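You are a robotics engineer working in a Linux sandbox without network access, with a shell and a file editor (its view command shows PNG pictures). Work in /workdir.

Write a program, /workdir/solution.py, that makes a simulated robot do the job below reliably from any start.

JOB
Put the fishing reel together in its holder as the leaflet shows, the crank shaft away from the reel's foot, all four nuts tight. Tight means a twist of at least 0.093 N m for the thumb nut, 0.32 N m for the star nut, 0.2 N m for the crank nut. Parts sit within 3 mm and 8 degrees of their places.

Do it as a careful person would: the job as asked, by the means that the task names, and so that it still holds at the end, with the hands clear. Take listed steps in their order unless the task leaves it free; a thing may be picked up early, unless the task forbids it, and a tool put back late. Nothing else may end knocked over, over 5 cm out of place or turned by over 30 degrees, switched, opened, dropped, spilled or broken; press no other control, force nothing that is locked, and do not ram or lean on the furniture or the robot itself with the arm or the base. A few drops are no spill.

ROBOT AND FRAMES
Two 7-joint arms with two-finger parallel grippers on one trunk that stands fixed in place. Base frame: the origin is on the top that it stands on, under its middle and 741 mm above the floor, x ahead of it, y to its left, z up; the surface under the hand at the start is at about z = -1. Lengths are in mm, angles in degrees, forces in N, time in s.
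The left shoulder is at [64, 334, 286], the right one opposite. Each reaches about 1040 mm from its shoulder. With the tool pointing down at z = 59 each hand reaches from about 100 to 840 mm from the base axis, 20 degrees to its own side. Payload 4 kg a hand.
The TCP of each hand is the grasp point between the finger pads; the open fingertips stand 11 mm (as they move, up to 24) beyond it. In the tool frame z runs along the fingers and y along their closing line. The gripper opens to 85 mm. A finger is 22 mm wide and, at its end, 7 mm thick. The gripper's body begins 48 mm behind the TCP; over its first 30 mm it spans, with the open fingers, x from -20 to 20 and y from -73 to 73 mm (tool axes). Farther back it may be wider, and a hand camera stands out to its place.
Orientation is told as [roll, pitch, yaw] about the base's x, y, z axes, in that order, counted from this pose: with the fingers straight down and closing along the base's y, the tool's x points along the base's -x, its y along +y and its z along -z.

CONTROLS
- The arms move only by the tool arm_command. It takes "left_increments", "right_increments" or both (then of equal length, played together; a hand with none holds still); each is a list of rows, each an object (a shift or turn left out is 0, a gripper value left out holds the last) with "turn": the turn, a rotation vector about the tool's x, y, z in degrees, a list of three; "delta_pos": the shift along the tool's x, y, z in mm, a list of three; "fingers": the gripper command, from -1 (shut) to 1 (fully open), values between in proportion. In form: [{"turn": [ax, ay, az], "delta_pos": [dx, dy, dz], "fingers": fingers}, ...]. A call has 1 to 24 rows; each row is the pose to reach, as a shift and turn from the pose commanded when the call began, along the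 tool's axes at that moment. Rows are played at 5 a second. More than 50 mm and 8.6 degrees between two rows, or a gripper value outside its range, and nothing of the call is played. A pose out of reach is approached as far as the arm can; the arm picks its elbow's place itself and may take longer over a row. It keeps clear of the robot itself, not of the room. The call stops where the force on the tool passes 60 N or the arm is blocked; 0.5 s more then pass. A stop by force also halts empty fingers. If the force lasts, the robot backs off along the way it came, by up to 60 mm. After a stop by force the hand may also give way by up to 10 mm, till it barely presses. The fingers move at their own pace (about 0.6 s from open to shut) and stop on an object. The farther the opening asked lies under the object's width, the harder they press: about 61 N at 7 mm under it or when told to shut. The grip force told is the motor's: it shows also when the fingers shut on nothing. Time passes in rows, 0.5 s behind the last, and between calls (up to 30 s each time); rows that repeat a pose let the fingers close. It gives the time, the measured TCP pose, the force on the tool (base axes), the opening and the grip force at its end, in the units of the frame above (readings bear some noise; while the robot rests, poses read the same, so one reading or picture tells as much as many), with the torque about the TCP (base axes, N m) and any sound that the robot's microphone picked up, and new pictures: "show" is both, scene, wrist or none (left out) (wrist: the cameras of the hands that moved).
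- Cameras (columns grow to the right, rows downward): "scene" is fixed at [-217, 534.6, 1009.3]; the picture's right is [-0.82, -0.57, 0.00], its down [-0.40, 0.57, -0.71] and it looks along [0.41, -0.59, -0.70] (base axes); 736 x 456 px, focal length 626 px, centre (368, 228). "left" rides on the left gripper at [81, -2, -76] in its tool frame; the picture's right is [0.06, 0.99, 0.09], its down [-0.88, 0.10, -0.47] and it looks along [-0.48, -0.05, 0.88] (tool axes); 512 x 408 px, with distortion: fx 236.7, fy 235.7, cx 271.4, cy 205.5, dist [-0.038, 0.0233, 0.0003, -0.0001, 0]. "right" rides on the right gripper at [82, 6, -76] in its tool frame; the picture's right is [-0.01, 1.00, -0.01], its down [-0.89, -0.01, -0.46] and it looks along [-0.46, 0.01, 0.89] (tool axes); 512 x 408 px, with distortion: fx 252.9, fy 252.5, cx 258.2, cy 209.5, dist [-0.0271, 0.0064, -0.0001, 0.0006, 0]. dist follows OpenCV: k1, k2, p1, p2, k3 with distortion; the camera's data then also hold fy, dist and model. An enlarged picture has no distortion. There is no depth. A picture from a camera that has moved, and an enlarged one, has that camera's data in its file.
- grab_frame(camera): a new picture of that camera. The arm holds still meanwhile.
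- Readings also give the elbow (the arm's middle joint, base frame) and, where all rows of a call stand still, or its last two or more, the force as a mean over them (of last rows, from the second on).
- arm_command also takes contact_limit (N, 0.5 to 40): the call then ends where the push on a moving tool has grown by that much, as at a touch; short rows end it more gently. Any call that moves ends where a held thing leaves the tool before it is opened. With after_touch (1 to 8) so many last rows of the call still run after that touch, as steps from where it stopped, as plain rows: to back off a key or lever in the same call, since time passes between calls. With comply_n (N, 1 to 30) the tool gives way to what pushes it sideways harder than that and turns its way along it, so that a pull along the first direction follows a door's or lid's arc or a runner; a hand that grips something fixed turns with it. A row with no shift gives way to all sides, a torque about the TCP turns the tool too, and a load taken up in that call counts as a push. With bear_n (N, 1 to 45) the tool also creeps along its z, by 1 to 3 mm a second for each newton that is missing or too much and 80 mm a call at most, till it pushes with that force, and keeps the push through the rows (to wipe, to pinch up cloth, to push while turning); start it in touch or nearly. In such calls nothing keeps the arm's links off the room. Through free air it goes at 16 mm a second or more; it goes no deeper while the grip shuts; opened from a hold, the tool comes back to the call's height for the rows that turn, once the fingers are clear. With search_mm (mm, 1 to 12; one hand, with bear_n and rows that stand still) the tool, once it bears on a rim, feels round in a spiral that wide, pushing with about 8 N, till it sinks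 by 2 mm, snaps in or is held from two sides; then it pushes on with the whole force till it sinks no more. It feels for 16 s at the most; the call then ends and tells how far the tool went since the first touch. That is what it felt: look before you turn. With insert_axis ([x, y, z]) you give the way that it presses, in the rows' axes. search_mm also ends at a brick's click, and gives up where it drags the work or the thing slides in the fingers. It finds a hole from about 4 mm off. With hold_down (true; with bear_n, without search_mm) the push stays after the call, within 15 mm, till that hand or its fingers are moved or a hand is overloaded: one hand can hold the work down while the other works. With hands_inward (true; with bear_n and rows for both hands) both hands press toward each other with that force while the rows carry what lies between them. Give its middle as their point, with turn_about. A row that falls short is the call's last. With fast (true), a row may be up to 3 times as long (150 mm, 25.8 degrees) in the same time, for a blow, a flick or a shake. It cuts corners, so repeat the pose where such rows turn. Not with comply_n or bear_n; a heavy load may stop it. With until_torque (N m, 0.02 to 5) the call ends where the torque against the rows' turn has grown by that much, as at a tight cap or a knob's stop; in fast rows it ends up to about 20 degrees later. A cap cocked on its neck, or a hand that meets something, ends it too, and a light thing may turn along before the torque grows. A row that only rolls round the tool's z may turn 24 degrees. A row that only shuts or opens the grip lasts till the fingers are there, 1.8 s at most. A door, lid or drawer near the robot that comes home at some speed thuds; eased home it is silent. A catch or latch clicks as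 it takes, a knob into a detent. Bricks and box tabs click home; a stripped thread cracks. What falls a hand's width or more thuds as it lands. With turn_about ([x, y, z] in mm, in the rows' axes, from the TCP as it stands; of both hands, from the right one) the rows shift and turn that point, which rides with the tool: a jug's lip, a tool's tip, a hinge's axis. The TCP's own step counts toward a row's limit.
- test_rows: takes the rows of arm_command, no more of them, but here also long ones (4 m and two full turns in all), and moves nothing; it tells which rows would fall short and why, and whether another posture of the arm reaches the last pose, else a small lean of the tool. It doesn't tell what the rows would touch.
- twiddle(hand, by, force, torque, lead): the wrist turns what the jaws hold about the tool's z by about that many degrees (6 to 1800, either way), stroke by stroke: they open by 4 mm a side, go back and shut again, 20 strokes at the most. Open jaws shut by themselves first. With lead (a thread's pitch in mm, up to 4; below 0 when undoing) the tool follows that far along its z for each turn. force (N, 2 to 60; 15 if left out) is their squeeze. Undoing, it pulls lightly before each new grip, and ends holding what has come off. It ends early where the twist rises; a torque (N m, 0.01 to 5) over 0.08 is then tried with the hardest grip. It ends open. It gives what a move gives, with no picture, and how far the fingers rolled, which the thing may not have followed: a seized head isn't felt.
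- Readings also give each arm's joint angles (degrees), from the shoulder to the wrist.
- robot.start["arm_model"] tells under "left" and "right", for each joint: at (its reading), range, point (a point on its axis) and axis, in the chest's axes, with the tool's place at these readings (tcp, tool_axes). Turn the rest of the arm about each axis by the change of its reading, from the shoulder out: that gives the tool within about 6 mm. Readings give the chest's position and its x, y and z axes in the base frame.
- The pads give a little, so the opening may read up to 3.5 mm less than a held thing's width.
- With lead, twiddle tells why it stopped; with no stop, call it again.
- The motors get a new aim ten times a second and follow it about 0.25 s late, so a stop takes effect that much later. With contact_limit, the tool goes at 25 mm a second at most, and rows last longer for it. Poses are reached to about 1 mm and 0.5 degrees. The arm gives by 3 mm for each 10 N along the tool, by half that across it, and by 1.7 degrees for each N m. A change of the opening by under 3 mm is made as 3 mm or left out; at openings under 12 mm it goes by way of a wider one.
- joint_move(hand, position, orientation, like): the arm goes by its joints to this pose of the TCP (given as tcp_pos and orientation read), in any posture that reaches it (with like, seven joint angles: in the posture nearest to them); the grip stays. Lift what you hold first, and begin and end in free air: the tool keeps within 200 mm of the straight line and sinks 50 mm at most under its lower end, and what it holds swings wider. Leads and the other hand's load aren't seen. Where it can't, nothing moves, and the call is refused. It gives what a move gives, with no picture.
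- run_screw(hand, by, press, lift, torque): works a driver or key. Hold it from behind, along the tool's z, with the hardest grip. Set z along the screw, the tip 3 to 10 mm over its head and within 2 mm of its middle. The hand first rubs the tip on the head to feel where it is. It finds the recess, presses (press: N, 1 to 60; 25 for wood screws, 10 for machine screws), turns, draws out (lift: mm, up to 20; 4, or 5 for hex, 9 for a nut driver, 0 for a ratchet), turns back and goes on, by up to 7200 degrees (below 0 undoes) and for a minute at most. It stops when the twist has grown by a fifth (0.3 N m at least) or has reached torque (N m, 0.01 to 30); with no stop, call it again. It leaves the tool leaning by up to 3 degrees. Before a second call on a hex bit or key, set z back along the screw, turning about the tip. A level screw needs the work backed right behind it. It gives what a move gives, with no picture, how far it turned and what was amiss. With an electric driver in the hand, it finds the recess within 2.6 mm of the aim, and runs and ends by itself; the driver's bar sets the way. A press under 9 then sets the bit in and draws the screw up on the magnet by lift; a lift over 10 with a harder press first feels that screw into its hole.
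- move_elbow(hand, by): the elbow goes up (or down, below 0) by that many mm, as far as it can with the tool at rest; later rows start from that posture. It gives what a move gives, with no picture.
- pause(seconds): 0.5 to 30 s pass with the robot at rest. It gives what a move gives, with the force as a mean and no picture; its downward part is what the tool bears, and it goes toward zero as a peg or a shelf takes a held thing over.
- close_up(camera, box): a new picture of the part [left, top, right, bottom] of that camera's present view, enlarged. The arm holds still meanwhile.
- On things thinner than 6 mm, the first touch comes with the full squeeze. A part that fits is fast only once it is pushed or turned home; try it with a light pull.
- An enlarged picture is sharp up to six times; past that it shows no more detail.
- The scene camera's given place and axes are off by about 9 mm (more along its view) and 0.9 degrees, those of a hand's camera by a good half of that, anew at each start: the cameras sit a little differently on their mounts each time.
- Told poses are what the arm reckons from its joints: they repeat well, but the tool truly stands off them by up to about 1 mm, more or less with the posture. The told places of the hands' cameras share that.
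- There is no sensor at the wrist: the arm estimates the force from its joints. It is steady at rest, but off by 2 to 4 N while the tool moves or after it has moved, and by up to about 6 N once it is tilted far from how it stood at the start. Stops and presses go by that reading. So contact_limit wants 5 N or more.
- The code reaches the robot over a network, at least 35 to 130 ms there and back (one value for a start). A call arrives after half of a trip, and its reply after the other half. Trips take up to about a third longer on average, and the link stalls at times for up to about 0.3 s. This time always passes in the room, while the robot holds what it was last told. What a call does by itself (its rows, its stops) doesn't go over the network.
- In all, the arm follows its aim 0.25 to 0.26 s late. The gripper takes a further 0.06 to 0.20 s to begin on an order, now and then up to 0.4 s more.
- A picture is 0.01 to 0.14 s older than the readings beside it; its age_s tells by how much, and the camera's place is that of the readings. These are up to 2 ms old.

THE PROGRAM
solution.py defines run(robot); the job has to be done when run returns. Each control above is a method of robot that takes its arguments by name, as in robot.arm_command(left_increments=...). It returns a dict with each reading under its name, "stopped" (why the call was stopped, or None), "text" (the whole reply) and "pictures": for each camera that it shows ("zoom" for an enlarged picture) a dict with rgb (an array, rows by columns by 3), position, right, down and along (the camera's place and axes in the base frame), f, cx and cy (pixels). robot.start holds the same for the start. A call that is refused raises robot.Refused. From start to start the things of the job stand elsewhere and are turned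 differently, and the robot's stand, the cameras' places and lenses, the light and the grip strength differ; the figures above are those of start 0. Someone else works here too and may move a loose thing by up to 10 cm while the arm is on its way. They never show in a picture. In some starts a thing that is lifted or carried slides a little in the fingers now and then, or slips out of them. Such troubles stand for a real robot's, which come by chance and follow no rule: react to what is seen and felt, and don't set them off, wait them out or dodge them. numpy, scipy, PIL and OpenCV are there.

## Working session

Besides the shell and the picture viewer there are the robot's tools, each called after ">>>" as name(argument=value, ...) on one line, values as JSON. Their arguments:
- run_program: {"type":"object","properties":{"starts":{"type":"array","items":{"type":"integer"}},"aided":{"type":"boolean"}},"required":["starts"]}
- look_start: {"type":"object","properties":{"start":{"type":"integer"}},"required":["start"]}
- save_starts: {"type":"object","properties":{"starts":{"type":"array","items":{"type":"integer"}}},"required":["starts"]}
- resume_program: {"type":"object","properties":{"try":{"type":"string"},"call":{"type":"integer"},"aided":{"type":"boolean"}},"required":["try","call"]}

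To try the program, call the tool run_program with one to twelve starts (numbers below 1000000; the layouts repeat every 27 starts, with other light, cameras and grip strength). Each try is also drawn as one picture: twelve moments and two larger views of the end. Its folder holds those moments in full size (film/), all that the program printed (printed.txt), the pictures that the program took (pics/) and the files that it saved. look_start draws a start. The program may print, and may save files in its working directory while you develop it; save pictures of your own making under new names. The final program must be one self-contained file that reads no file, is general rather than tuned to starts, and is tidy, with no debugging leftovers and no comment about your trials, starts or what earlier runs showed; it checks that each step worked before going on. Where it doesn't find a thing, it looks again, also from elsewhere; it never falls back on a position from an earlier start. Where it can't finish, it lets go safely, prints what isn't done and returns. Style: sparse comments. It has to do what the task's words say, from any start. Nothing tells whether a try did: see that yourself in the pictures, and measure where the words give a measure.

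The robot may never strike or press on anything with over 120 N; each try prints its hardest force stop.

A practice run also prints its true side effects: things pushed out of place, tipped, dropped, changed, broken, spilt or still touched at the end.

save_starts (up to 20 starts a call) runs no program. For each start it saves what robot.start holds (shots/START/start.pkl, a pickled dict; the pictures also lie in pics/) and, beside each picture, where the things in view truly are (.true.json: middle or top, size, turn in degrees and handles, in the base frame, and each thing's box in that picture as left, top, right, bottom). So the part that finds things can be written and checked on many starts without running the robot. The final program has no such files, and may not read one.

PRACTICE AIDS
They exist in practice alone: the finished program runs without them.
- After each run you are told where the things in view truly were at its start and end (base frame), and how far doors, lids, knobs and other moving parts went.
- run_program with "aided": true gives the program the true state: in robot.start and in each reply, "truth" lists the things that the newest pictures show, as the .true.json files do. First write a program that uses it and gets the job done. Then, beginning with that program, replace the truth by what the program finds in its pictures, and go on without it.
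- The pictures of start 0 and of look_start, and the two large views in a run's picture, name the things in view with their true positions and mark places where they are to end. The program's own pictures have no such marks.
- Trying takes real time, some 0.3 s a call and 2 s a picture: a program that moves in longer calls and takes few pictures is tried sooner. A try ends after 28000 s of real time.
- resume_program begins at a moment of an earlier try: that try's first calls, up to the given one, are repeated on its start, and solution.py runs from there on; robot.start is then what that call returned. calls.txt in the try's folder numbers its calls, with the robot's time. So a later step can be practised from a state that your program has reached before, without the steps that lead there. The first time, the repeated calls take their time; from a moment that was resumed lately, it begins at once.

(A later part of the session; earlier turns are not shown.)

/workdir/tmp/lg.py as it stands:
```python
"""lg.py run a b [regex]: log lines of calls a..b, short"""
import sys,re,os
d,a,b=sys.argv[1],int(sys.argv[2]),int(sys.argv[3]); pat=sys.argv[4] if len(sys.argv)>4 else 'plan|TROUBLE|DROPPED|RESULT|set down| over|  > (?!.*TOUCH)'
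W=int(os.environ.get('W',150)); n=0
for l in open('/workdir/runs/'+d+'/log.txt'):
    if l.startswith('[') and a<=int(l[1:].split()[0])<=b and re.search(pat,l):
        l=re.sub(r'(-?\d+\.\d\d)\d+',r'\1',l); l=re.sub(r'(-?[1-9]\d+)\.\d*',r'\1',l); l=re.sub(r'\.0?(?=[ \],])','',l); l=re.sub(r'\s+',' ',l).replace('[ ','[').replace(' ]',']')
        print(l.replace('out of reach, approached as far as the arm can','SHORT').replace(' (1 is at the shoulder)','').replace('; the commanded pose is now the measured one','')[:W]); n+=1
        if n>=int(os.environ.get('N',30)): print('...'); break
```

>>> run_program(starts=[163,166,167,169,173,177,183,185,187,188], aided=true)

```text
start 163: the program ran to its end; ended at 2137 s after 1421 calls; force stops 0; side effects: none; picture: runs/033_start163/film.png
truly, at the start (base frame, mm): spacer pillar middle [359.0, 39.0, 17.0], turned 14.0 degrees; spacer pillar middle [507.0, -65.0, 17.0], turned 1.0 degrees; spacer pillar middle [465.0, -66.0, 17.0], turned 77.0 degrees; line spool middle [177.0, -114.0, 30.0], turned 61.0 degrees; bridge plate middle [49.0, -182.0, 29.0], turned 40.0 degrees; small gear middle [233.0, -208.0, 3.0], turned 59.0 degrees; large gear middle [303.0, 94.0, 2.0], turned 142.0 degrees; drag collar middle [493.0, -140.0, 7.0], turned -22.0 degrees; gear cover middle [562.0, -345.0, 11.0], turned -115.0 degrees; double crank middle [411.0, -192.0, 13.0], turned -63.0 degrees; thumb nut middle [142.0, 78.0, 4.0], turned 138.0 degrees; thumb nut middle [374.0, 8.0, 4.0], turned -64.0 degrees; star nut middle [272.0, -373.0, 3.0], turned -18.0 degrees; crank nut middle [553.0, -136.0, 6.0], turned -25.0 degrees; leaflet middle [535.0, 164.0, 130.0], turned -43.0 degrees; reel frame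 middle [299.0, -76.0, 61.0], turned -46.0 degrees
truly, at the end (base frame, mm): spacer pillar middle [265.0, -104.0, 53.0], turned 56.0 degrees; spacer pillar middle [268.0, -49.0, 53.0], turned 42.0 degrees; spacer pillar middle [320.0, -107.0, 53.0], turned 44.0 degrees; line spool middle [294.0, -79.0, 56.0], turned 37.0 degrees; bridge plate middle [294.0, -78.0, 105.0], turned -48.0 degrees; large gear middle [276.0, -94.0, 83.0], turned 100.0 degrees; drag collar middle [276.0, -94.0, 97.0], turned -10.0 degrees; gear cover middle [293.0, -78.0, 92.0], turned -48.0 degrees; double crank middle [277.0, -94.0, 134.0], turned -49.0 degrees; thumb nut middle [268.0, -49.0, 104.0], turned -164.0 degrees; thumb nut middle [320.0, -108.0, 104.0], turned 67.0 degrees; star nut middle [276.0, -94.0, 113.0], turned 18.0 degrees; crank nut middle [276.0, -94.0, 135.0], turned 104.0 degrees; float carton middle [235.0, 450.0, 82.0], turned -38.0 degrees; leaflet middle [535.0, 164.0, 130.0], turned -43.0 degrees
Trying anew: the large gear has moved.

start 166: the program ran to its end; ended at 2268 s after 1519 calls; force stops 0; side effects: none; picture: runs/033_start166/film.png
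truly, at the start (base frame, mm): spacer pillar middle [419.0, -200.0, -3.0], turned -93.0 degrees; spacer pillar middle [184.0, -247.0, 11.0], turned -176.0 degrees; spacer pillar middle [317.0, -305.0, 11.0], turned -21.0 degrees; line spool middle [471.0, -244.0, 26.0], turned 24.0 degrees; bridge plate middle [136.0, 53.0, 23.0], turned 88.0 degrees; small gear middle [226.0, 9.0, -3.0], turned -68.0 degrees; large gear middle [394.0, -395.0, -4.0], turned 75.0 degrees; drag collar middle [384.0, -480.0, 1.0], turned 1.0 degrees; gear cover middle [267.0, -526.0, 5.0], turned -96.0 degrees; double crank middle [444.0, -556.0, 7.0], turned -79.0 degrees; thumb nut middle [233.0, -55.0, -2.0], turned -90.0 degrees; thumb nut middle [145.0, -326.0, -2.0], turned 160.0 degrees; star nut middle [347.0, -363.0, -3.0], turned -31.0 degrees; crank nut middle [355.0, -121.0, 0.0], turned -95.0 degrees; leaflet middle [658.0, -216.0, 124.0], turned -90.0 degrees; spool block middle [410.0, -22.0, 4.0], turned -72.0 degrees
truly, at the end (base frame, mm): spacer pillar middle [282.0, -191.0, 47.0], turned -51.0 degrees; spacer pillar middle [338.0, -184.0, 47.0], turned 144.0 degrees; line spool middle [313.0, -215.0, 50.0], turned 62.0 degrees; bridge plate middle [313.0, -215.0, 99.0], turned -129.0 degrees; large gear middle [295.0, -200.0, 78.0], turned -44.0 degrees; drag collar middle [295.0, -200.0, 92.0], turned -6.0 degrees; gear cover middle [314.0, -215.0, 89.0], turned -129.0 degrees; double crank middle [295.0, -200.0, 129.0], turned 55.0 degrees; thumb nut middle [338.0, -185.0, 100.0], turned 176.0 degrees; thumb nut middle [289.0, -246.0, 100.0], turned 62.0 degrees; star nut middle [295.0, -200.0, 107.0], turned 99.0 degrees; crank nut middle [295.0, -200.0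, 130.0], turned -156.0 degrees

start 167: the program ran to its end; ended at 2504 s after 1644 calls; force stops 0; side effects: none; picture: runs/033_start167/film.png
truly, at the start (base frame, mm): spacer pillar middle [496.0, -284.0, 14.0], turned -152.0 degrees; spacer pillar middle [481.0, -12.0, 0.0], turned -137.0 degrees; spacer pillar middle [319.0, -120.0, 14.0], turned 53.0 degrees; line spool middle [426.0, -289.0, 29.0], turned 93.0 degrees; bridge plate middle [196.0, 75.0, 26.0], turned 96.0 degrees; small gear middle [423.0, -168.0, 0.0], turned 8.0 degrees; large gear middle [456.0, 18.0, -2.0], turned -49.0 degrees; drag collar middle [224.0, -36.0, 3.0], turned 4.0 degrees; double crank middle [292.0, -388.0, 9.0], turned -18.0 degrees; thumb nut middle [174.0, -223.0, 1.0], turned -34.0 degrees; thumb nut middle [447.0, -399.0, 1.0], turned -94.0 degrees; star nut middle [257.0, -449.0, 0.0], turned -154.0 degrees; crank nut middle [359.0, -444.0, 2.0], turned -128.0 degrees; fishing line carton middle [639.0, -693.0, 144.0], turned 159.0 degrees; leaflet middle [624.0, -193.0, 126.0], turned -84.0 degrees; spool block middle [366.0, -32.0, 7.0], turned -67.0 degrees
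truly, at the end (base frame, mm): spacer pillar middle [285.0, -284.0, 50.0], turned -137.0 degrees; spacer pillar middle [245.0, -246.0, 50.0], turned 26.0 degrees; spacer pillar middle [284.0, -205.0, 50.0], turned 35.0 degrees; line spool middle [284.0, -245.0, 53.0], turned -177.0 degrees; bridge plate middle [285.0, -245.0, 102.0], turned -89.0 degrees; small gear middle [284.0, -245.0, 82.0], turned 36.0 degrees; large gear middle [261.0, -245.0, 80.0], turned -4.0 degrees; drag collar middle [261.0, -246.0, 94.0], turned 65.0 degrees; gear cover middle [284.0, -245.0, 89.0], turned -89.0 degrees; double crank middle [261.0, -246.0, 131.0], turned -88.0 degrees; thumb nut middle [285.0, -284.0, 100.0], turned 88.0 degrees; thumb nut middle [284.0, -206.0, 101.0], turned 31.0 degrees; star nut middle [261.0, -246.0, 110.0], turned -20.0 degrees; crank nut middle [261.0, -246.0, 132.0], turned -86.0 degrees
Trying anew: the left arm was held up on its way.

start 169: the program ran to its end; ended at 3603 s after 2750 calls; force stops 0; side effects: none; picture: runs/033_start169/film.png
truly, at the start (base frame, mm): spacer pillar middle [378.0, -235.0, 11.0], turned 15.0 degrees; spacer pillar middle [358.0, -369.0, 11.0], turned -135.0 degrees; spacer pillar middle [79.0, -251.0, 11.0], turned -161.0 degrees; line spool middle [125.0, -192.0, 26.0], turned 63.0 degrees; bridge plate middle [149.0, -30.0, 23.0], turned 27.0 degrees; small gear middle [147.0, -321.0, -3.0], turned -114.0 degrees; large gear middle [264.0, 21.0, -5.0], turned -162.0 degrees; drag collar middle [259.0, -441.0, 0.0], turned 20.0 degrees; gear cover middle [198.0, -515.0, 4.0], turned -50.0 degrees; double crank middle [433.0, -513.0, 6.0], turned -39.0 degrees; thumb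 nut middle [247.0, -396.0, -2.0], turned -148.0 degrees; thumb nut middle [198.0, -413.0, -2.0], turned -76.0 degrees; star nut middle [429.0, -256.0, -3.0], turned 165.0 degrees; leaflet middle [589.0, -225.0, 123.0], turned -96.0 degrees; float carton middle [605.0, 201.0, 41.0], turned -117.0 degrees; fishing line carton middle [526.0, -764.0, 141.0], turned 180.0 degrees
truly, at the end (base frame, mm): spacer pillar middle [244.0, -222.0, 47.0], turned 4.0 degrees; spacer pillar middle [235.0, -299.0, 46.0], turned 142.0 degrees; spacer pillar middle [201.0, -256.0, 47.0], turned -33.0 degrees; line spool middle [240.0, -261.0, 50.0], turned -50.0 degrees; bridge plate middle [240.0, -261.0, 98.0], turned -97.0 degrees; gear cover middle [240.0, -261.0, 86.0], turned -97.0 degrees; double crank middle [216.0, -258.0, 128.0], turned 85.0 degrees; thumb nut middle [235.0, -299.0, 97.0], turned -115.0 degrees; thumb nut middle [244.0, -222.0, 98.0], turned -45.0 degrees; star nut middle [216.0, -258.0, 106.0], turned -175.0 degrees; crank nut middle [80.0, -180.0, -1.0], turned -107.0 degrees
Trying anew: the left arm was held up on its way.
Trying anew: the left arm was held up on its way.
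Trying anew: the left arm was held up on its way.
Trying anew: the left arm was held up on its way.
CAPPED

start 173: the program ran to its end; ended at 976 s after 663 calls; force stops 0; side effects: none; picture: runs/033_start173/film.png
truly, at the start (base frame, mm): spacer pillar middle [450.0, -120.0, 19.0], turned -136.0 degrees; spacer pillar middle [519.0, -338.0, 19.0], turned 104.0 degrees; spacer pillar middle [322.0, -152.0, 19.0], turned 96.0 degrees; line spool middle [620.0, -193.0, 34.0], turned 172.0 degrees; bridge plate middle [381.0, -381.0, 31.0], turned -134.0 degrees; small gear middle [381.0, -138.0, 5.0], turned -172.0 degrees; large gear middle [478.0, 18.0, 4.0], turned -164.0 degrees; drag collar middle [658.0, -364.0, 9.0], turned -59.0 degrees; gear cover middle [536.0, -521.0, 13.0], turned 51.0 degrees; double crank middle [812.0, -306.0, 15.0], turned 133.0 degrees; thumb nut middle [473.0, -447.0, 6.0], turned -22.0 degrees; thumb nut middle [298.0, -302.0, 6.0], turned 113.0 degrees; star nut middle [860.0, -435.0, 5.0], turned -74.0 degrees; crank nut middle [607.0, -386.0, 8.0], turned -111.0 degrees; leaflet middle [678.0, 43.0, 132.0], turned -40.0 degrees; spool block middle [405.0, -18.0, 12.0], turned -49.0 degrees
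truly, at the end (base frame, mm): spacer pillar middle [455.0, -91.0, 5.0], turned -71.0 degrees; spacer pillar middle [519.0, -259.0, 55.0], turned 152.0 degrees; spacer pillar middle [461.0, -208.0, 55.0], turned 85.0 degrees; line spool middle [620.0, -193.0, 34.0], turned 172.0 degrees; bridge plate middle [381.0, -381.0, 31.0], turned -134.0 degrees; small gear middle [381.0, -138.0, 5.0], turned -172.0 degrees; large gear middle [478.0, 18.0, 4.0], turned -164.0 degrees; drag collar middle [658.0, -364.0, 9.0], turned -59.0 degrees; gear cover middle [536.0, -521.0, 13.0], turned 51.0 degrees; double crank middle [812.0, -306.0, 15.0], turned 133.0 degrees; thumb nut middle [473.0, -447.0, 6.0], turned -22.0 degrees; thumb nut middle [298.0, -302.0, 6.0], turned 113.0 degrees; star nut middle [650.0, -430.0, 5.0], turned -90.0 degrees; crank nut middle [607.0, -386.0, 8.0], turned -111.0 degrees; float carton middle [348.0, 287.0, 49.0], turned -78.0 degrees
Trying anew: the right arm was held up on its way.
Trying anew: the pillar cannot be gripped where it is.
Trying anew: the pillar cannot be gripped where it is.
Trying anew: the pillar cannot be gripped where it is.
Trying anew: the pillar cannot be gripped where it is.
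Trying anew: the pillar cannot be gripped where it is.
Trying anew: the pillar cannot be gripped where it is.
Trying anew: the pillar cannot be gripped where it is.
Stopped: the pillar cannot be gripped where it is. Not fitted: pillar, spool, bridge plate, small gear, large gear, drag collar, gear cover, thumb nut, thumb nut, star nut, crank, crank nut.

start 177: the program ran to its end; ended at 2370 s after 1749 calls; force stops 0; side effects: none; picture: runs/033_start177/film.png
truly, at the start (base frame, mm): spacer pillar middle [460.0, -320.0, 32.0], turned 12.0 degrees; spacer pillar middle [159.0, -152.0, 18.0], turned -91.0 degrees; spacer pillar middle [192.0, -269.0, 18.0], turned -129.0 degrees; line spool middle [497.0, -60.0, 33.0], turned 23.0 degrees; bridge plate middle [267.0, -7.0, 30.0], turned -111.0 degrees; small gear middle [248.0, -463.0, 4.0], turned -43.0 degrees; large gear middle [85.0, -20.0, 2.0], turned 142.0 degrees; drag collar middle [312.0, -202.0, 7.0], turned 45.0 degrees; gear cover middle [158.0, -629.0, 11.0], turned -75.0 degrees; double crank middle [375.0, -683.0, 13.0], turned 108.0 degrees; thumb nut middle [458.0, -319.0, 5.0], turned 138.0 degrees; thumb nut middle [470.0, -230.0, 5.0], turned 82.0 degrees; star nut middle [208.0, -220.0, 4.0], turned -73.0 degrees; crank nut middle [441.0, -251.0, 6.0], turned 13.0 degrees; float carton middle [586.0, 149.0, 48.0], turned -79.0 degrees; spool block middle [383.0, -97.0, 11.0], turned -90.0 degrees
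truly, at the end (base frame, mm): spacer pillar middle [294.0, -369.0, 53.0], turned -1.0 degrees; spacer pillar middle [299.0, -292.0, 54.0], turned -95.0 degrees; spacer pillar middle [258.0, -328.0, 54.0], turned 122.0 degrees; line spool middle [296.0, -330.0, 57.0], turned 5.0 degrees; bridge plate middle [297.0, -330.0, 105.0], turned -93.0 degrees; drag collar middle [272.0, -329.0, 98.0], turned 36.0 degrees; gear cover middle [296.0, -330.0, 93.0], turned -93.0 degrees; double crank middle [273.0, -330.0, 135.0], turned -92.0 degrees; thumb nut middle [294.0, -369.0, 104.0], turned -65.0 degrees; thumb nut middle [299.0, -291.0, 105.0], turned 142.0 degrees; star nut middle [273.0, -329.0, 113.0], turned 136.0 degrees; crank nut middle [273.0, -329.0, 136.0], turned 94.0 degrees
Trying anew: the pillar did not come up.
Trying anew: the left arm was held up on its way.
Trying anew: the right arm was held up on its way.

start 183: the program ran to its end; ended at 2405 s after 1627 calls; force stops 0; side effects: none; picture: runs/033_start183/film.png
truly, at the start (base frame, mm): spacer pillar middle [543.0, 92.0, 20.0], turned 44.0 degrees; spacer pillar middle [498.0, 106.0, 20.0], turned 89.0 degrees; spacer pillar middle [485.0, 422.0, 34.0], turned 76.0 degrees; line spool middle [363.0, 393.0, 35.0], turned 148.0 degrees; bridge plate middle [163.0, 136.0, 32.0], turned 124.0 degrees; small gear middle [572.0, 160.0, 6.0], turned -59.0 degrees; large gear middle [308.0, -42.0, 4.0], turned 83.0 degrees; drag collar middle [443.0, -135.0, 9.0], turned 100.0 degrees; gear cover middle [251.0, -175.0, 13.0], turned 60.0 degrees; double crank middle [429.0, -41.0, 15.0], turned 102.0 degrees; thumb nut middle [309.0, 480.0, 7.0], turned 40.0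 degrees; thumb nut middle [91.0, 112.0, 7.0], turned -90.0 degrees; star nut middle [361.0, -1.0, 6.0], turned 45.0 degrees; crank nut middle [394.0, 283.0, 8.0], turned -43.0 degrees; leaflet middle [676.0, 49.0, 132.0], turned -99.0 degrees; spool block middle [510.0, 404.0, 13.0], turned -82.0 degrees
truly, at the end (base frame, mm): spacer pillar middle [362.0, 109.0, 56.0], turned 60.0 degrees; spacer pillar middle [341.0, 184.0, 56.0], turned 119.0 degrees; spacer pillar middle [314.0, 136.0, 56.0], turned -13.0 degrees; line spool middle [352.0, 146.0, 59.0], turned 59.0 degrees; bridge plate middle [351.0, 146.0, 108.0], turned -75.0 degrees; small gear middle [351.0, 146.0, 88.0], turned 141.0 degrees; large gear middle [328.0, 140.0, 86.0], turned 48.0 degrees; drag collar middle [328.0, 140.0, 100.0], turned 41.0 degrees; gear cover middle [352.0, 146.0, 95.0], turned -75.0 degrees; double crank middle [328.0, 140.0, 137.0], turned 109.0 degrees; thumb nut middle [363.0, 108.0, 107.0], turned -42.0 degrees; thumb nut middle [341.0, 183.0, 107.0], turned -48.0 degrees; star nut middle [328.0, 140.0, 116.0], turned -26.0 degrees; crank nut middle [328.0, 140.0, 138.0], turned -61.0 degrees

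start 185: the program ran to its end; ended at 2361 s after 1551 calls; force stops 0; side effects: none; picture: runs/033_start185/film.png
truly, at the start (base frame, mm): spacer pillar middle [456.0, -67.0, 11.0], turned 72.0 degrees; spacer pillar middle [250.0, 201.0, -3.0], turned 122.0 degrees; spacer pillar middle [301.0, 235.0, 11.0], turned -14.0 degrees; line spool middle [433.0, -4.0, 26.0], turned -124.0 degrees; bridge plate middle [531.0, 416.0, 23.0], turned -31.0 degrees; small gear middle [342.0, 329.0, -3.0], turned -110.0 degrees; large gear middle [214.0, 179.0, -4.0], turned -58.0 degrees; drag collar middle [206.0, 266.0, 1.0], turned -171.0 degrees; gear cover middle [66.0, 143.0, 5.0], turned 84.0 degrees; double crank middle [192.0, -165.0, 7.0], turned 34.0 degrees; thumb nut middle [377.0, 265.0, -2.0], turned 76.0 degrees; thumb nut middle [222.0, -13.0, -2.0], turned 171.0 degrees; star nut middle [406.0, 129.0, -3.0], turned -34.0 degrees; crank nut middle [608.0, 58.0, 0.0], turned 80.0 degrees; leaflet middle [519.0, -194.0, 124.0], turned -133.0 degrees; reel frame middle [322.0, 67.0, 55.0], turned -134.0 degrees
truly, at the end (base frame, mm): 
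Trying anew: the pillar has moved.

start 187: the program ran to its end; ended at 2152 s after 1498 calls; force stops 0; side effects: none; picture: runs/033_start187/film.png
truly, at the start (base frame, mm): spacer pillar middle [280.0, -202.0, 15.0], turned 164.0 degrees; spacer pillar middle [487.0, -72.0, 15.0], turned -46.0 degrees; spacer pillar middle [365.0, 100.0, 27.0], turned -90.0 degrees; line spool middle [178.0, 40.0, 30.0], turned 173.0 degrees; bridge plate middle [97.0, -144.0, 27.0], turned -132.0 degrees; small gear middle [366.0, 98.0, 1.0], turned -38.0 degrees; large gear middle [398.0, 46.0, -1.0], turned -71.0 degrees; drag collar middle [459.0, -168.0, 4.0], turned 19.0 degrees; gear cover middle [479.0, -367.0, 8.0], turned 133.0 degrees; double crank middle [562.0, -109.0, 10.0], turned 135.0 degrees; thumb nut middle [379.0, -300.0, 2.0], turned 167.0 degrees; thumb nut middle [306.0, -226.0, 2.0], turned -62.0 degrees; star nut middle [316.0, 147.0, 1.0], turned -128.0 degrees; crank nut middle [565.0, -311.0, 3.0], turned 174.0 degrees; leaflet middle [520.0, 157.0, 127.0], turned -50.0 degrees; spool block middle [211.0, 142.0, 8.0], turned -50.0 degrees
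truly, at the end (base frame, mm): spacer pillar middle [285.0, -121.0, 51.0], turned 156.0 degrees; spacer pillar middle [340.0, -129.0, 51.0], turned -84.0 degrees; spacer pillar middle [293.0, -67.0, 51.0], turned -112.0 degrees; line spool middle [316.0, -98.0, 54.0], turned 179.0 degrees; bridge plate middle [317.0, -98.0, 103.0], turned -53.0 degrees; large gear middle [298.0, -113.0, 81.0], turned -116.0 degrees; drag collar middle [298.0, -113.0, 95.0], turned 40.0 degrees; gear cover middle [317.0, -98.0, 90.0], turned -53.0 degrees; double crank middle [297.0, -113.0, 132.0], turned -53.0 degrees; thumb nut middle [340.0, -129.0, 101.0], turned 176.0 degrees; thumb nut middle [293.0, -67.0, 102.0], turned 50.0 degrees; star nut middle [298.0, -113.0, 110.0], turned -122.0 degrees; crank nut middle [298.0, -113.0, 133.0], turned -65.0 degrees; float carton middle [269.0, 444.0, 45.0], turned -48.0 degrees

start 188: the program ran to its end; ended at 2321 s after 1606 calls; force stops 0; side effects: none; picture: runs/033_start188/film.png
truly, at the start (base frame, mm): spacer pillar middle [502.0, 106.0, 13.0], turned -1.0 degrees; spacer pillar middle [450.0, -203.0, 13.0], turned -106.0 degrees; spacer pillar middle [229.0, -176.0, 13.0], turned -42.0 degrees; line spool middle [234.0, 198.0, 28.0], turned -123.0 degrees; bridge plate middle [472.0, -105.0, 25.0], turned -156.0 degrees; small gear middle [331.0, 71.0, -1.0], turned -38.0 degrees; large gear middle [333.0, -302.0, -3.0], turned -129.0 degrees; drag collar middle [275.0, -41.0, 2.0], turned -106.0 degrees; gear cover middle [251.0, -407.0, 6.0], turned 95.0 degrees; double crank middle [206.0, -270.0, 8.0], turned -84.0 degrees; thumb nut middle [416.0, -397.0, 0.0], turned -81.0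 degrees; thumb nut middle [454.0, -247.0, 0.0], turned 85.0 degrees; star nut middle [166.0, -159.0, -1.0], turned 88.0 degrees; crank nut middle [431.0, -342.0, 1.0], turned 89.0 degrees; spool block middle [427.0, 59.0, 6.0], turned -59.0 degrees; leaflet middle [675.0, -209.0, 126.0], turned -84.0 degrees
truly, at the end (base frame, mm): spacer pillar middle [342.0, -125.0, 49.0], turned -15.0 degrees; spacer pillar middle [303.0, -164.0, 49.0], turned 165.0 degrees; spacer pillar middle [343.0, -203.0, 49.0], turned 63.0 degrees; line spool middle [343.0, -164.0, 52.0], turned -107.0 degrees; bridge plate middle [343.0, -164.0, 101.0], turned -90.0 degrees; gear cover middle [342.0, -163.0, 88.0], turned -89.0 degrees; double crank middle [319.0, -164.0, 130.0], turned -94.0 degrees; thumb nut middle [343.0, -203.0, 100.0], turned -62.0 degrees; thumb nut middle [342.0, -125.0, 100.0], turned -138.0 degrees; star nut middle [319.0, -164.0, 109.0], turned 129.0 degrees; crank nut middle [319.0, -164.0, 131.0], turned -160.0 degrees
```

```bash
cd /workdir; for s in 163 166 167 169 173 177 183 185 187 188; do python3 tmp/st.py 033_start$s | cut -c1-400; done
```

```text
033_start163 -1 flipping@200 118s: L180>76^ study(.55>.57 0=180)
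3 spool@396 155s: study(.59>.57 21=22) L22>0^ study(.56>.59 0=0) L0
6 large gear@598 128s: R0 !gear_has_moved^ study(.51>.48 0=0) R0
9 thumb nut@764 200s: study(.43>.42 0=0) R0
11 star nut@979 427s: L180>179c24^ study(.58>.56 179=180) R180>76^ study(.54>.58 0=0) L0
033_start166 -1 flipping@208 112s: R180>76^ study(.52>.59 0=180)
0 pillar@279 97s: study(.55>.62 90=90) L0
2 pillar@384 231s: L90>89c29^ study(.55>.57 89=90) R90>0 L0
6 large gear@660 145s: R0-lost^ study(.63>.61 0=0) R0>0 R0
11 star nut@1108 287s: R180>76^ study(.6>.6 0=0) R0
033_start167 -1 flipping@234 190s: R180>76 !has_moved_56.4 study(.57>.0 0x)^ study(.58>.54 179=0) R180>76^ study(.58>.62 0=180)
0 pillar@363 85s: study(.69>.65 89=90) L0
2 pillar@505 270s: R90>0 L0 slip !on_its_way^ study(.55>.57 89=90) L90>0 L0
11 star nut@1238 296s: R180>76^ study(.56>.62 0=0) R0
033_start169 -1 flipping@232 230s: R180>179c27^ study(.59>.61 179=0) R180>76^ study(.6>.61 0x)
5 small gear@658 872s: L0>0c44 slip !on_its_way^^^ study(.4>.31 90x)^^^^^^^^^^^^^^ study(.37>.04 0x)^^^^^^ study(.34>.11 90x)^^^^^^ study(.47>.49 89x) L90>90c27^^ study(.42>.36 90x)^^ L90>0 L0
8 gear cover@1708 185s: R0>0-lost^ study(.67>.63 0x) R0>0 L0
11 star nut@2137 482s: R180>179c25^ study(.58>.61 179=180) R180>76^ study(.6>.61 0=0) L0 slip !on_its_way^ study(.56>.61 0=0) L0
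12 crank@2438 379s: R0>0 L0 slip !on_its_way^ study(.46>.5 91=91) L92>0 slip !on_its_way^ study(.52>.5 91=91) L91>0 L0
033_start173 -1 flipping@205 346s: R180>76 !has_moved_55.9 study(.61>.0 0x)^ study(.54>.56 179=0) R180>179c32^ study(.54>.6 179=0) R180>179c32^ study(.57>.6 179=0) R180>76^ study(.6>.6 0=180)
0 pillar@448 116s: R0 slip !on_its_way^ study(.57>.62 89=90) R0
2 pillar@575 242s: !where_it_is study(.62>.64 89=90) !where_it_is study(.64>.62 89=90) !where_it_is study(.62>.64 90=90) !where_it_is study(.64>.63 90=90) !where_it_is study(.63>.63 90=90) !where_it_is study(.63>.61 89=90) !where_it_is study(.61>.65 90=90) !where_it_is
033_start177 -1 flipping@274 119s: R180>76^ study(.57>.6 0=180)
1 pillar@399 129s: R0 R0 slip !not_come_up^ study(.56>.61 0=0) R0
7 drag collar@771 337s: L0 slip !on_its_way^^^ study(.33>.17 0x)^^^ study(.42>.63 109=110) L109>30^ study(.51>.58 0=0) L0
10 thumb nut@1204 319s:^ study(.55>.6 0=0) R0 slip !on_its_way^ study(.51>.48 0=0) R0
11 star nut@1424 266s: R180>76^ study(.58>.59 0=0) R0
033_start183 -1 flipping@298 676s: L180>179c25^ study(.6>.61 179=0) L180>179c33^ study(.57>.61 179=0) L180>179c41^ study(.59>.61 179=0) R180>179c49^ study(.57>.61 179=0) R180>179c57^ study(.55>.6 179=0) L180>179c65^ study(.55>.57 179=0) L180>179c73^ study(.57>.42 179=0)^^ L180>76c36 !the_left_arm
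033_start185 -1 flipping@217 221s: R180>179c26^ study(.6>.54 179=0) L180>76^ study(.57>.56 0=180)
0 pillar@350 92s: study(.53>.58 90=90) R0
2 pillar@449 193s: L90>0 !pillar_has_moved^ study(.49>.55 90=90) L90>0 R0
4 bridge plate@615 74s: L0 retry21.17
6 large gear@745 110s: study(.64>.53 0=0) R0
7 drag collar@819 122s: study(.6>.64 0=0) R0
11 star nut@1193 290s: L180>76^^^ study(.6>.55 0=0) L0
033_start187 -1 flipping@278 417s: R180>179c26^ study(.55>.59 179=0) L180>76 !has_moved_56.4 study(.59>.0 0x)^ study(.44>.59 179=0) R180>179c34^ study(.52>.59 179=0) R180>76^ study(.58>.59 0x)
5 small gear@736 108s:^ study(.54>.59 0=0) R0
11 star nut@1150 279s: L180>76^ study(.56>.56 0=0) R0
033_start188 -1 flipping@242 661s: L180>179c24^ study(.51>.53 179=0) L180>179c32^ study(.57>.58 179=0) L180>179c41^ study(.59>.54 179=0) L180>179c48^ study(.58>.59 179=0) L180>179c57 !has_moved_56.4 study(.63>.0 179x)^ study(.57>.53 179=0) L180>179c56^ study(.54>.52 179=0) L180>179c66^ study(.55>.58 179=0) L180>179c72^ study(.61>.61 179=0)
4 bridge plate@866 56s: R0 retry20.63
```

```bash
cd /workdir && W=160 N=70 python3 tmp/lg.py 033_start166 560 1110 "STEP|plan|down|seen|TROUBLE|lost|aimed"; ls runs/033_start166/snaps | grep seen
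```

```text
[573 784] aimed [-0.46 0.29 21 -0.1 -0.1 -0.15] 
[575 788] down 0.36 sag 0 [-0.11 0.09 8.16 -0.02 0.02 0.35] [0.7 1.2 0.9] 
[580 793] seen 0.67 [0.09 0.33 -0.12 -0.01 0.02 -0] | true [-0.1 0.4 -0.1] yaw -0 tilt 0 
[580 793] STEP 4 bridge plate 
[580 793] plan right bridge plate [136 52 22] slant 0.15 spin 240 tilt 0 later 0 open 22 cost 1.56 
[607 832] aimed [-0.47 0.2 99 0.23 -0.02 -0.1] 
[611 839] down 0.03 sag 0.14 [-0.71 -0.49 60 0.07 0.31 0.3] [0.5 0.5 -0.9] 
[616 844] seen 0.77 [-0.34 -0.01 -0.01 -0.2 0.13 0.69] | true [-0.4 -0.1 -0.2] yaw -0 tilt 0 
[616 844] STEP 5 small gear 
[616 844] plan left small gear [226 7.78 -2.74] slant 0.03 spin 105 tilt 0 later 0 open 27 cost 1.61 
[653 894] aimed [0.52 -0.47 81 -0.16 0.11 -0.26] 
[655 899] down -0.28 sag 0.17 [0.02 -0.25 65 -0.16 0.11 -0.26] [0 -0.9 1.9] 
[660 904] seen 0.67 [0.02 0.49 -0.15 -0.07 -0.02 -0.02] | true [0.3 -0.4 -0.2] yaw -10 tilt 0 
[660 904] STEP 6 large gear 
[660 904] plan right large gear [395 -395 -4.04] slant 0.03 spin 165 tilt 0 later 0 open 47 cost 2.85 
[705 961] plan right large gear [352 -431 -4.4] slant 0.13 spin 150 tilt -12 later 0 open 47 cost 5.98 relay 
[728 998] set down [0.54 0.54 0.52 0.06 -0.12 0.01] [473 -235 -8.77] 0 
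[730 1001] plan right large gear [473 -235 -4.27] slant 0 spin 255 tilt 0 later 0 open 47 cost 1.46 
[758 1035] aimed [0.01 0.77 127 -0.11 0.11 0.2] 
[762 1043] down -0.13 sag 0.15 [-0.8 0.19 66 -0.11 0.11 0.2] [0.1 0.2 1] 
[767 1049] seen 0.6 [-0.19 0.6 0.04 -0.05 -0 0.31] | true [-0 0.8 0] yaw -4 tilt 0 
[767 1049] STEP 7 drag collar 
[767 1049] plan right drag collar [384 -481 1.09] slant 0.04 spin 150 tilt 0 later 0 open 29 cost 1.99 
[795 1082] aimed [-0.41 -0.02 127 0.09 0.07 -0.08] 
[799 1090] down 0.22 sag 0.1 [0.04 0.85 75 0.09 0.07 -0.08] [-0.4 0.7 2.2] 
[804 1095] seen 0.52 [-0.52 0.23 0.24 -0.18 0.03 0] | true [0.1 0.5 0.1] yaw -0 tilt 0 
[804 1095] STEP 8 gear cover 
[804 1095] plan right gear cover [267 -527 5.22] slant 0.2 spin 225 tilt -12 later 0 open 34 cost 7.55 relay 
[826 1130] set down [-0.18 0.41 0.45 0.21 0.15 0.12] [473 -236 -8.77] 0 
[828 1133] plan right gear cover [473 -236 4.73] slant 0 spin 270 tilt 0 later 0 open 34 cost 1.04 
[855 1162] aimed [0.32 0.07 99 -0.06 0.06 -0.17] 
[859 1168] down 2.48 sag 0.19 [-0.07 0.13 68 -0.06 0.06 -0.17] [0 0.7 -3] 
[864 1174] seen 0.63 [-0.37 0.28 2.3 -1.69 0.07 0.01] | true [-0.1 0 0.2] yaw -0 tilt 2 
[864 1174] STEP 9 thumb nut 
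[864 1174] plan left thumb nut [233 -55 -1.75] slant 0.01 spin 135 tilt 0 later 0 open 32 cost 0.99 
[902 1228] aimed [-0.11 -0.1 99 -0.23 -0.17 0.2] 
[904 1232] down 1.01 sag 0.06 [0.75 0.28 89 -0.16 -0.24 0.2] [0.3 -1.5 0.8] 
[960 1359] seen 0.62 [0.71 -0.27 2.47 -0.33 0.08 -0] | true [0.4 -0.4 0.3] yaw 0 tilt 0 
[960 1359] seen 0.62 [0.53 -0.11 0.4 -0.28 0.12 -0] | true [0.2 -0.4 -0.1] yaw 0 tilt 0 
[960 1359] STEP 10 thumb nut 
[960 1359] plan left thumb nut [145 -327 -1.76] slant 0 spin 180 tilt -22 later 0 open 32 cost 8.22 relay 
[999 1418] set down [-0.04 -0.15 0.14 0.06 -0.06 -0.01] [153 -195 -8.77] 0 
[1001 1421] plan left thumb nut [153 -195 -1.77] slant 0 spin 180 tilt 0 later 0 open 32 cost 0.21 
[1037 1469] aimed [0.01 -0.03 99 -0.15 0.25 -0.11] 
[1039 1473] down 0.23 sag 0.46 [-0.21 -0.31 88 -0.15 0.25 -0.11] [1.7 -0.8 3] 
[1108 1612] seen 0.58 [1.09 0.03 1.91 -0.15 -0.12 0] | true [0.3 0.1 0.8] yaw 0 tilt 0 
[1108 1612] STEP 11 star nut 
[1108 1612] plan right star nut [468 -340 -2.41] slant 179 spin 120 tilt 134 later -76 open 56 cost 15 relay 
0349_seenpillar.jpg
0384_seenpillar.jpg
0533_seenpillar.jpg
0580_seenspool.jpg
0616_seenbridge_plate.jpg
0660_seensmall_gear.jpg
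0767_seenlarge_gear.jpg
0804_seendrag_collar.jpg
0864_seengear_cover.jpg
0960_seenthumb_nut.jpg
1108_seenthumb_nut.jpg
1290_seenstar_nut.jpg
1330_seencrank.jpg
1357_seencrank.jpg
1508_seencrank_nut.jpg
```

```bash
cd /workdir && wc -l src/*.py && ls runs | tail -30
```

```text
   103 src/a_geometry.py
   194 src/b_shape.py
   190 src/c_parts.py
   191 src/d_vision.py
   244 src/e_arm.py
   145 src/f_bench.py
   446 src/g_finding.py
   263 src/h_grasps.py
   180 src/i_handling.py
   260 src/j_assembly.py
  2216 total
030_start80
030_start86
031_start100
031_start103
031_start105
031_start84
031_start90
031_start91
031_start95
031_start97
032_start108
032_start110
032_start114
032_start116
032_start117
032_start120
032_start121
032_start125
032_start126
032_start128
033_start163
033_start166
033_start167
033_start169
033_start173
033_start177
033_start183
033_start185
033_start187
033_start188
```

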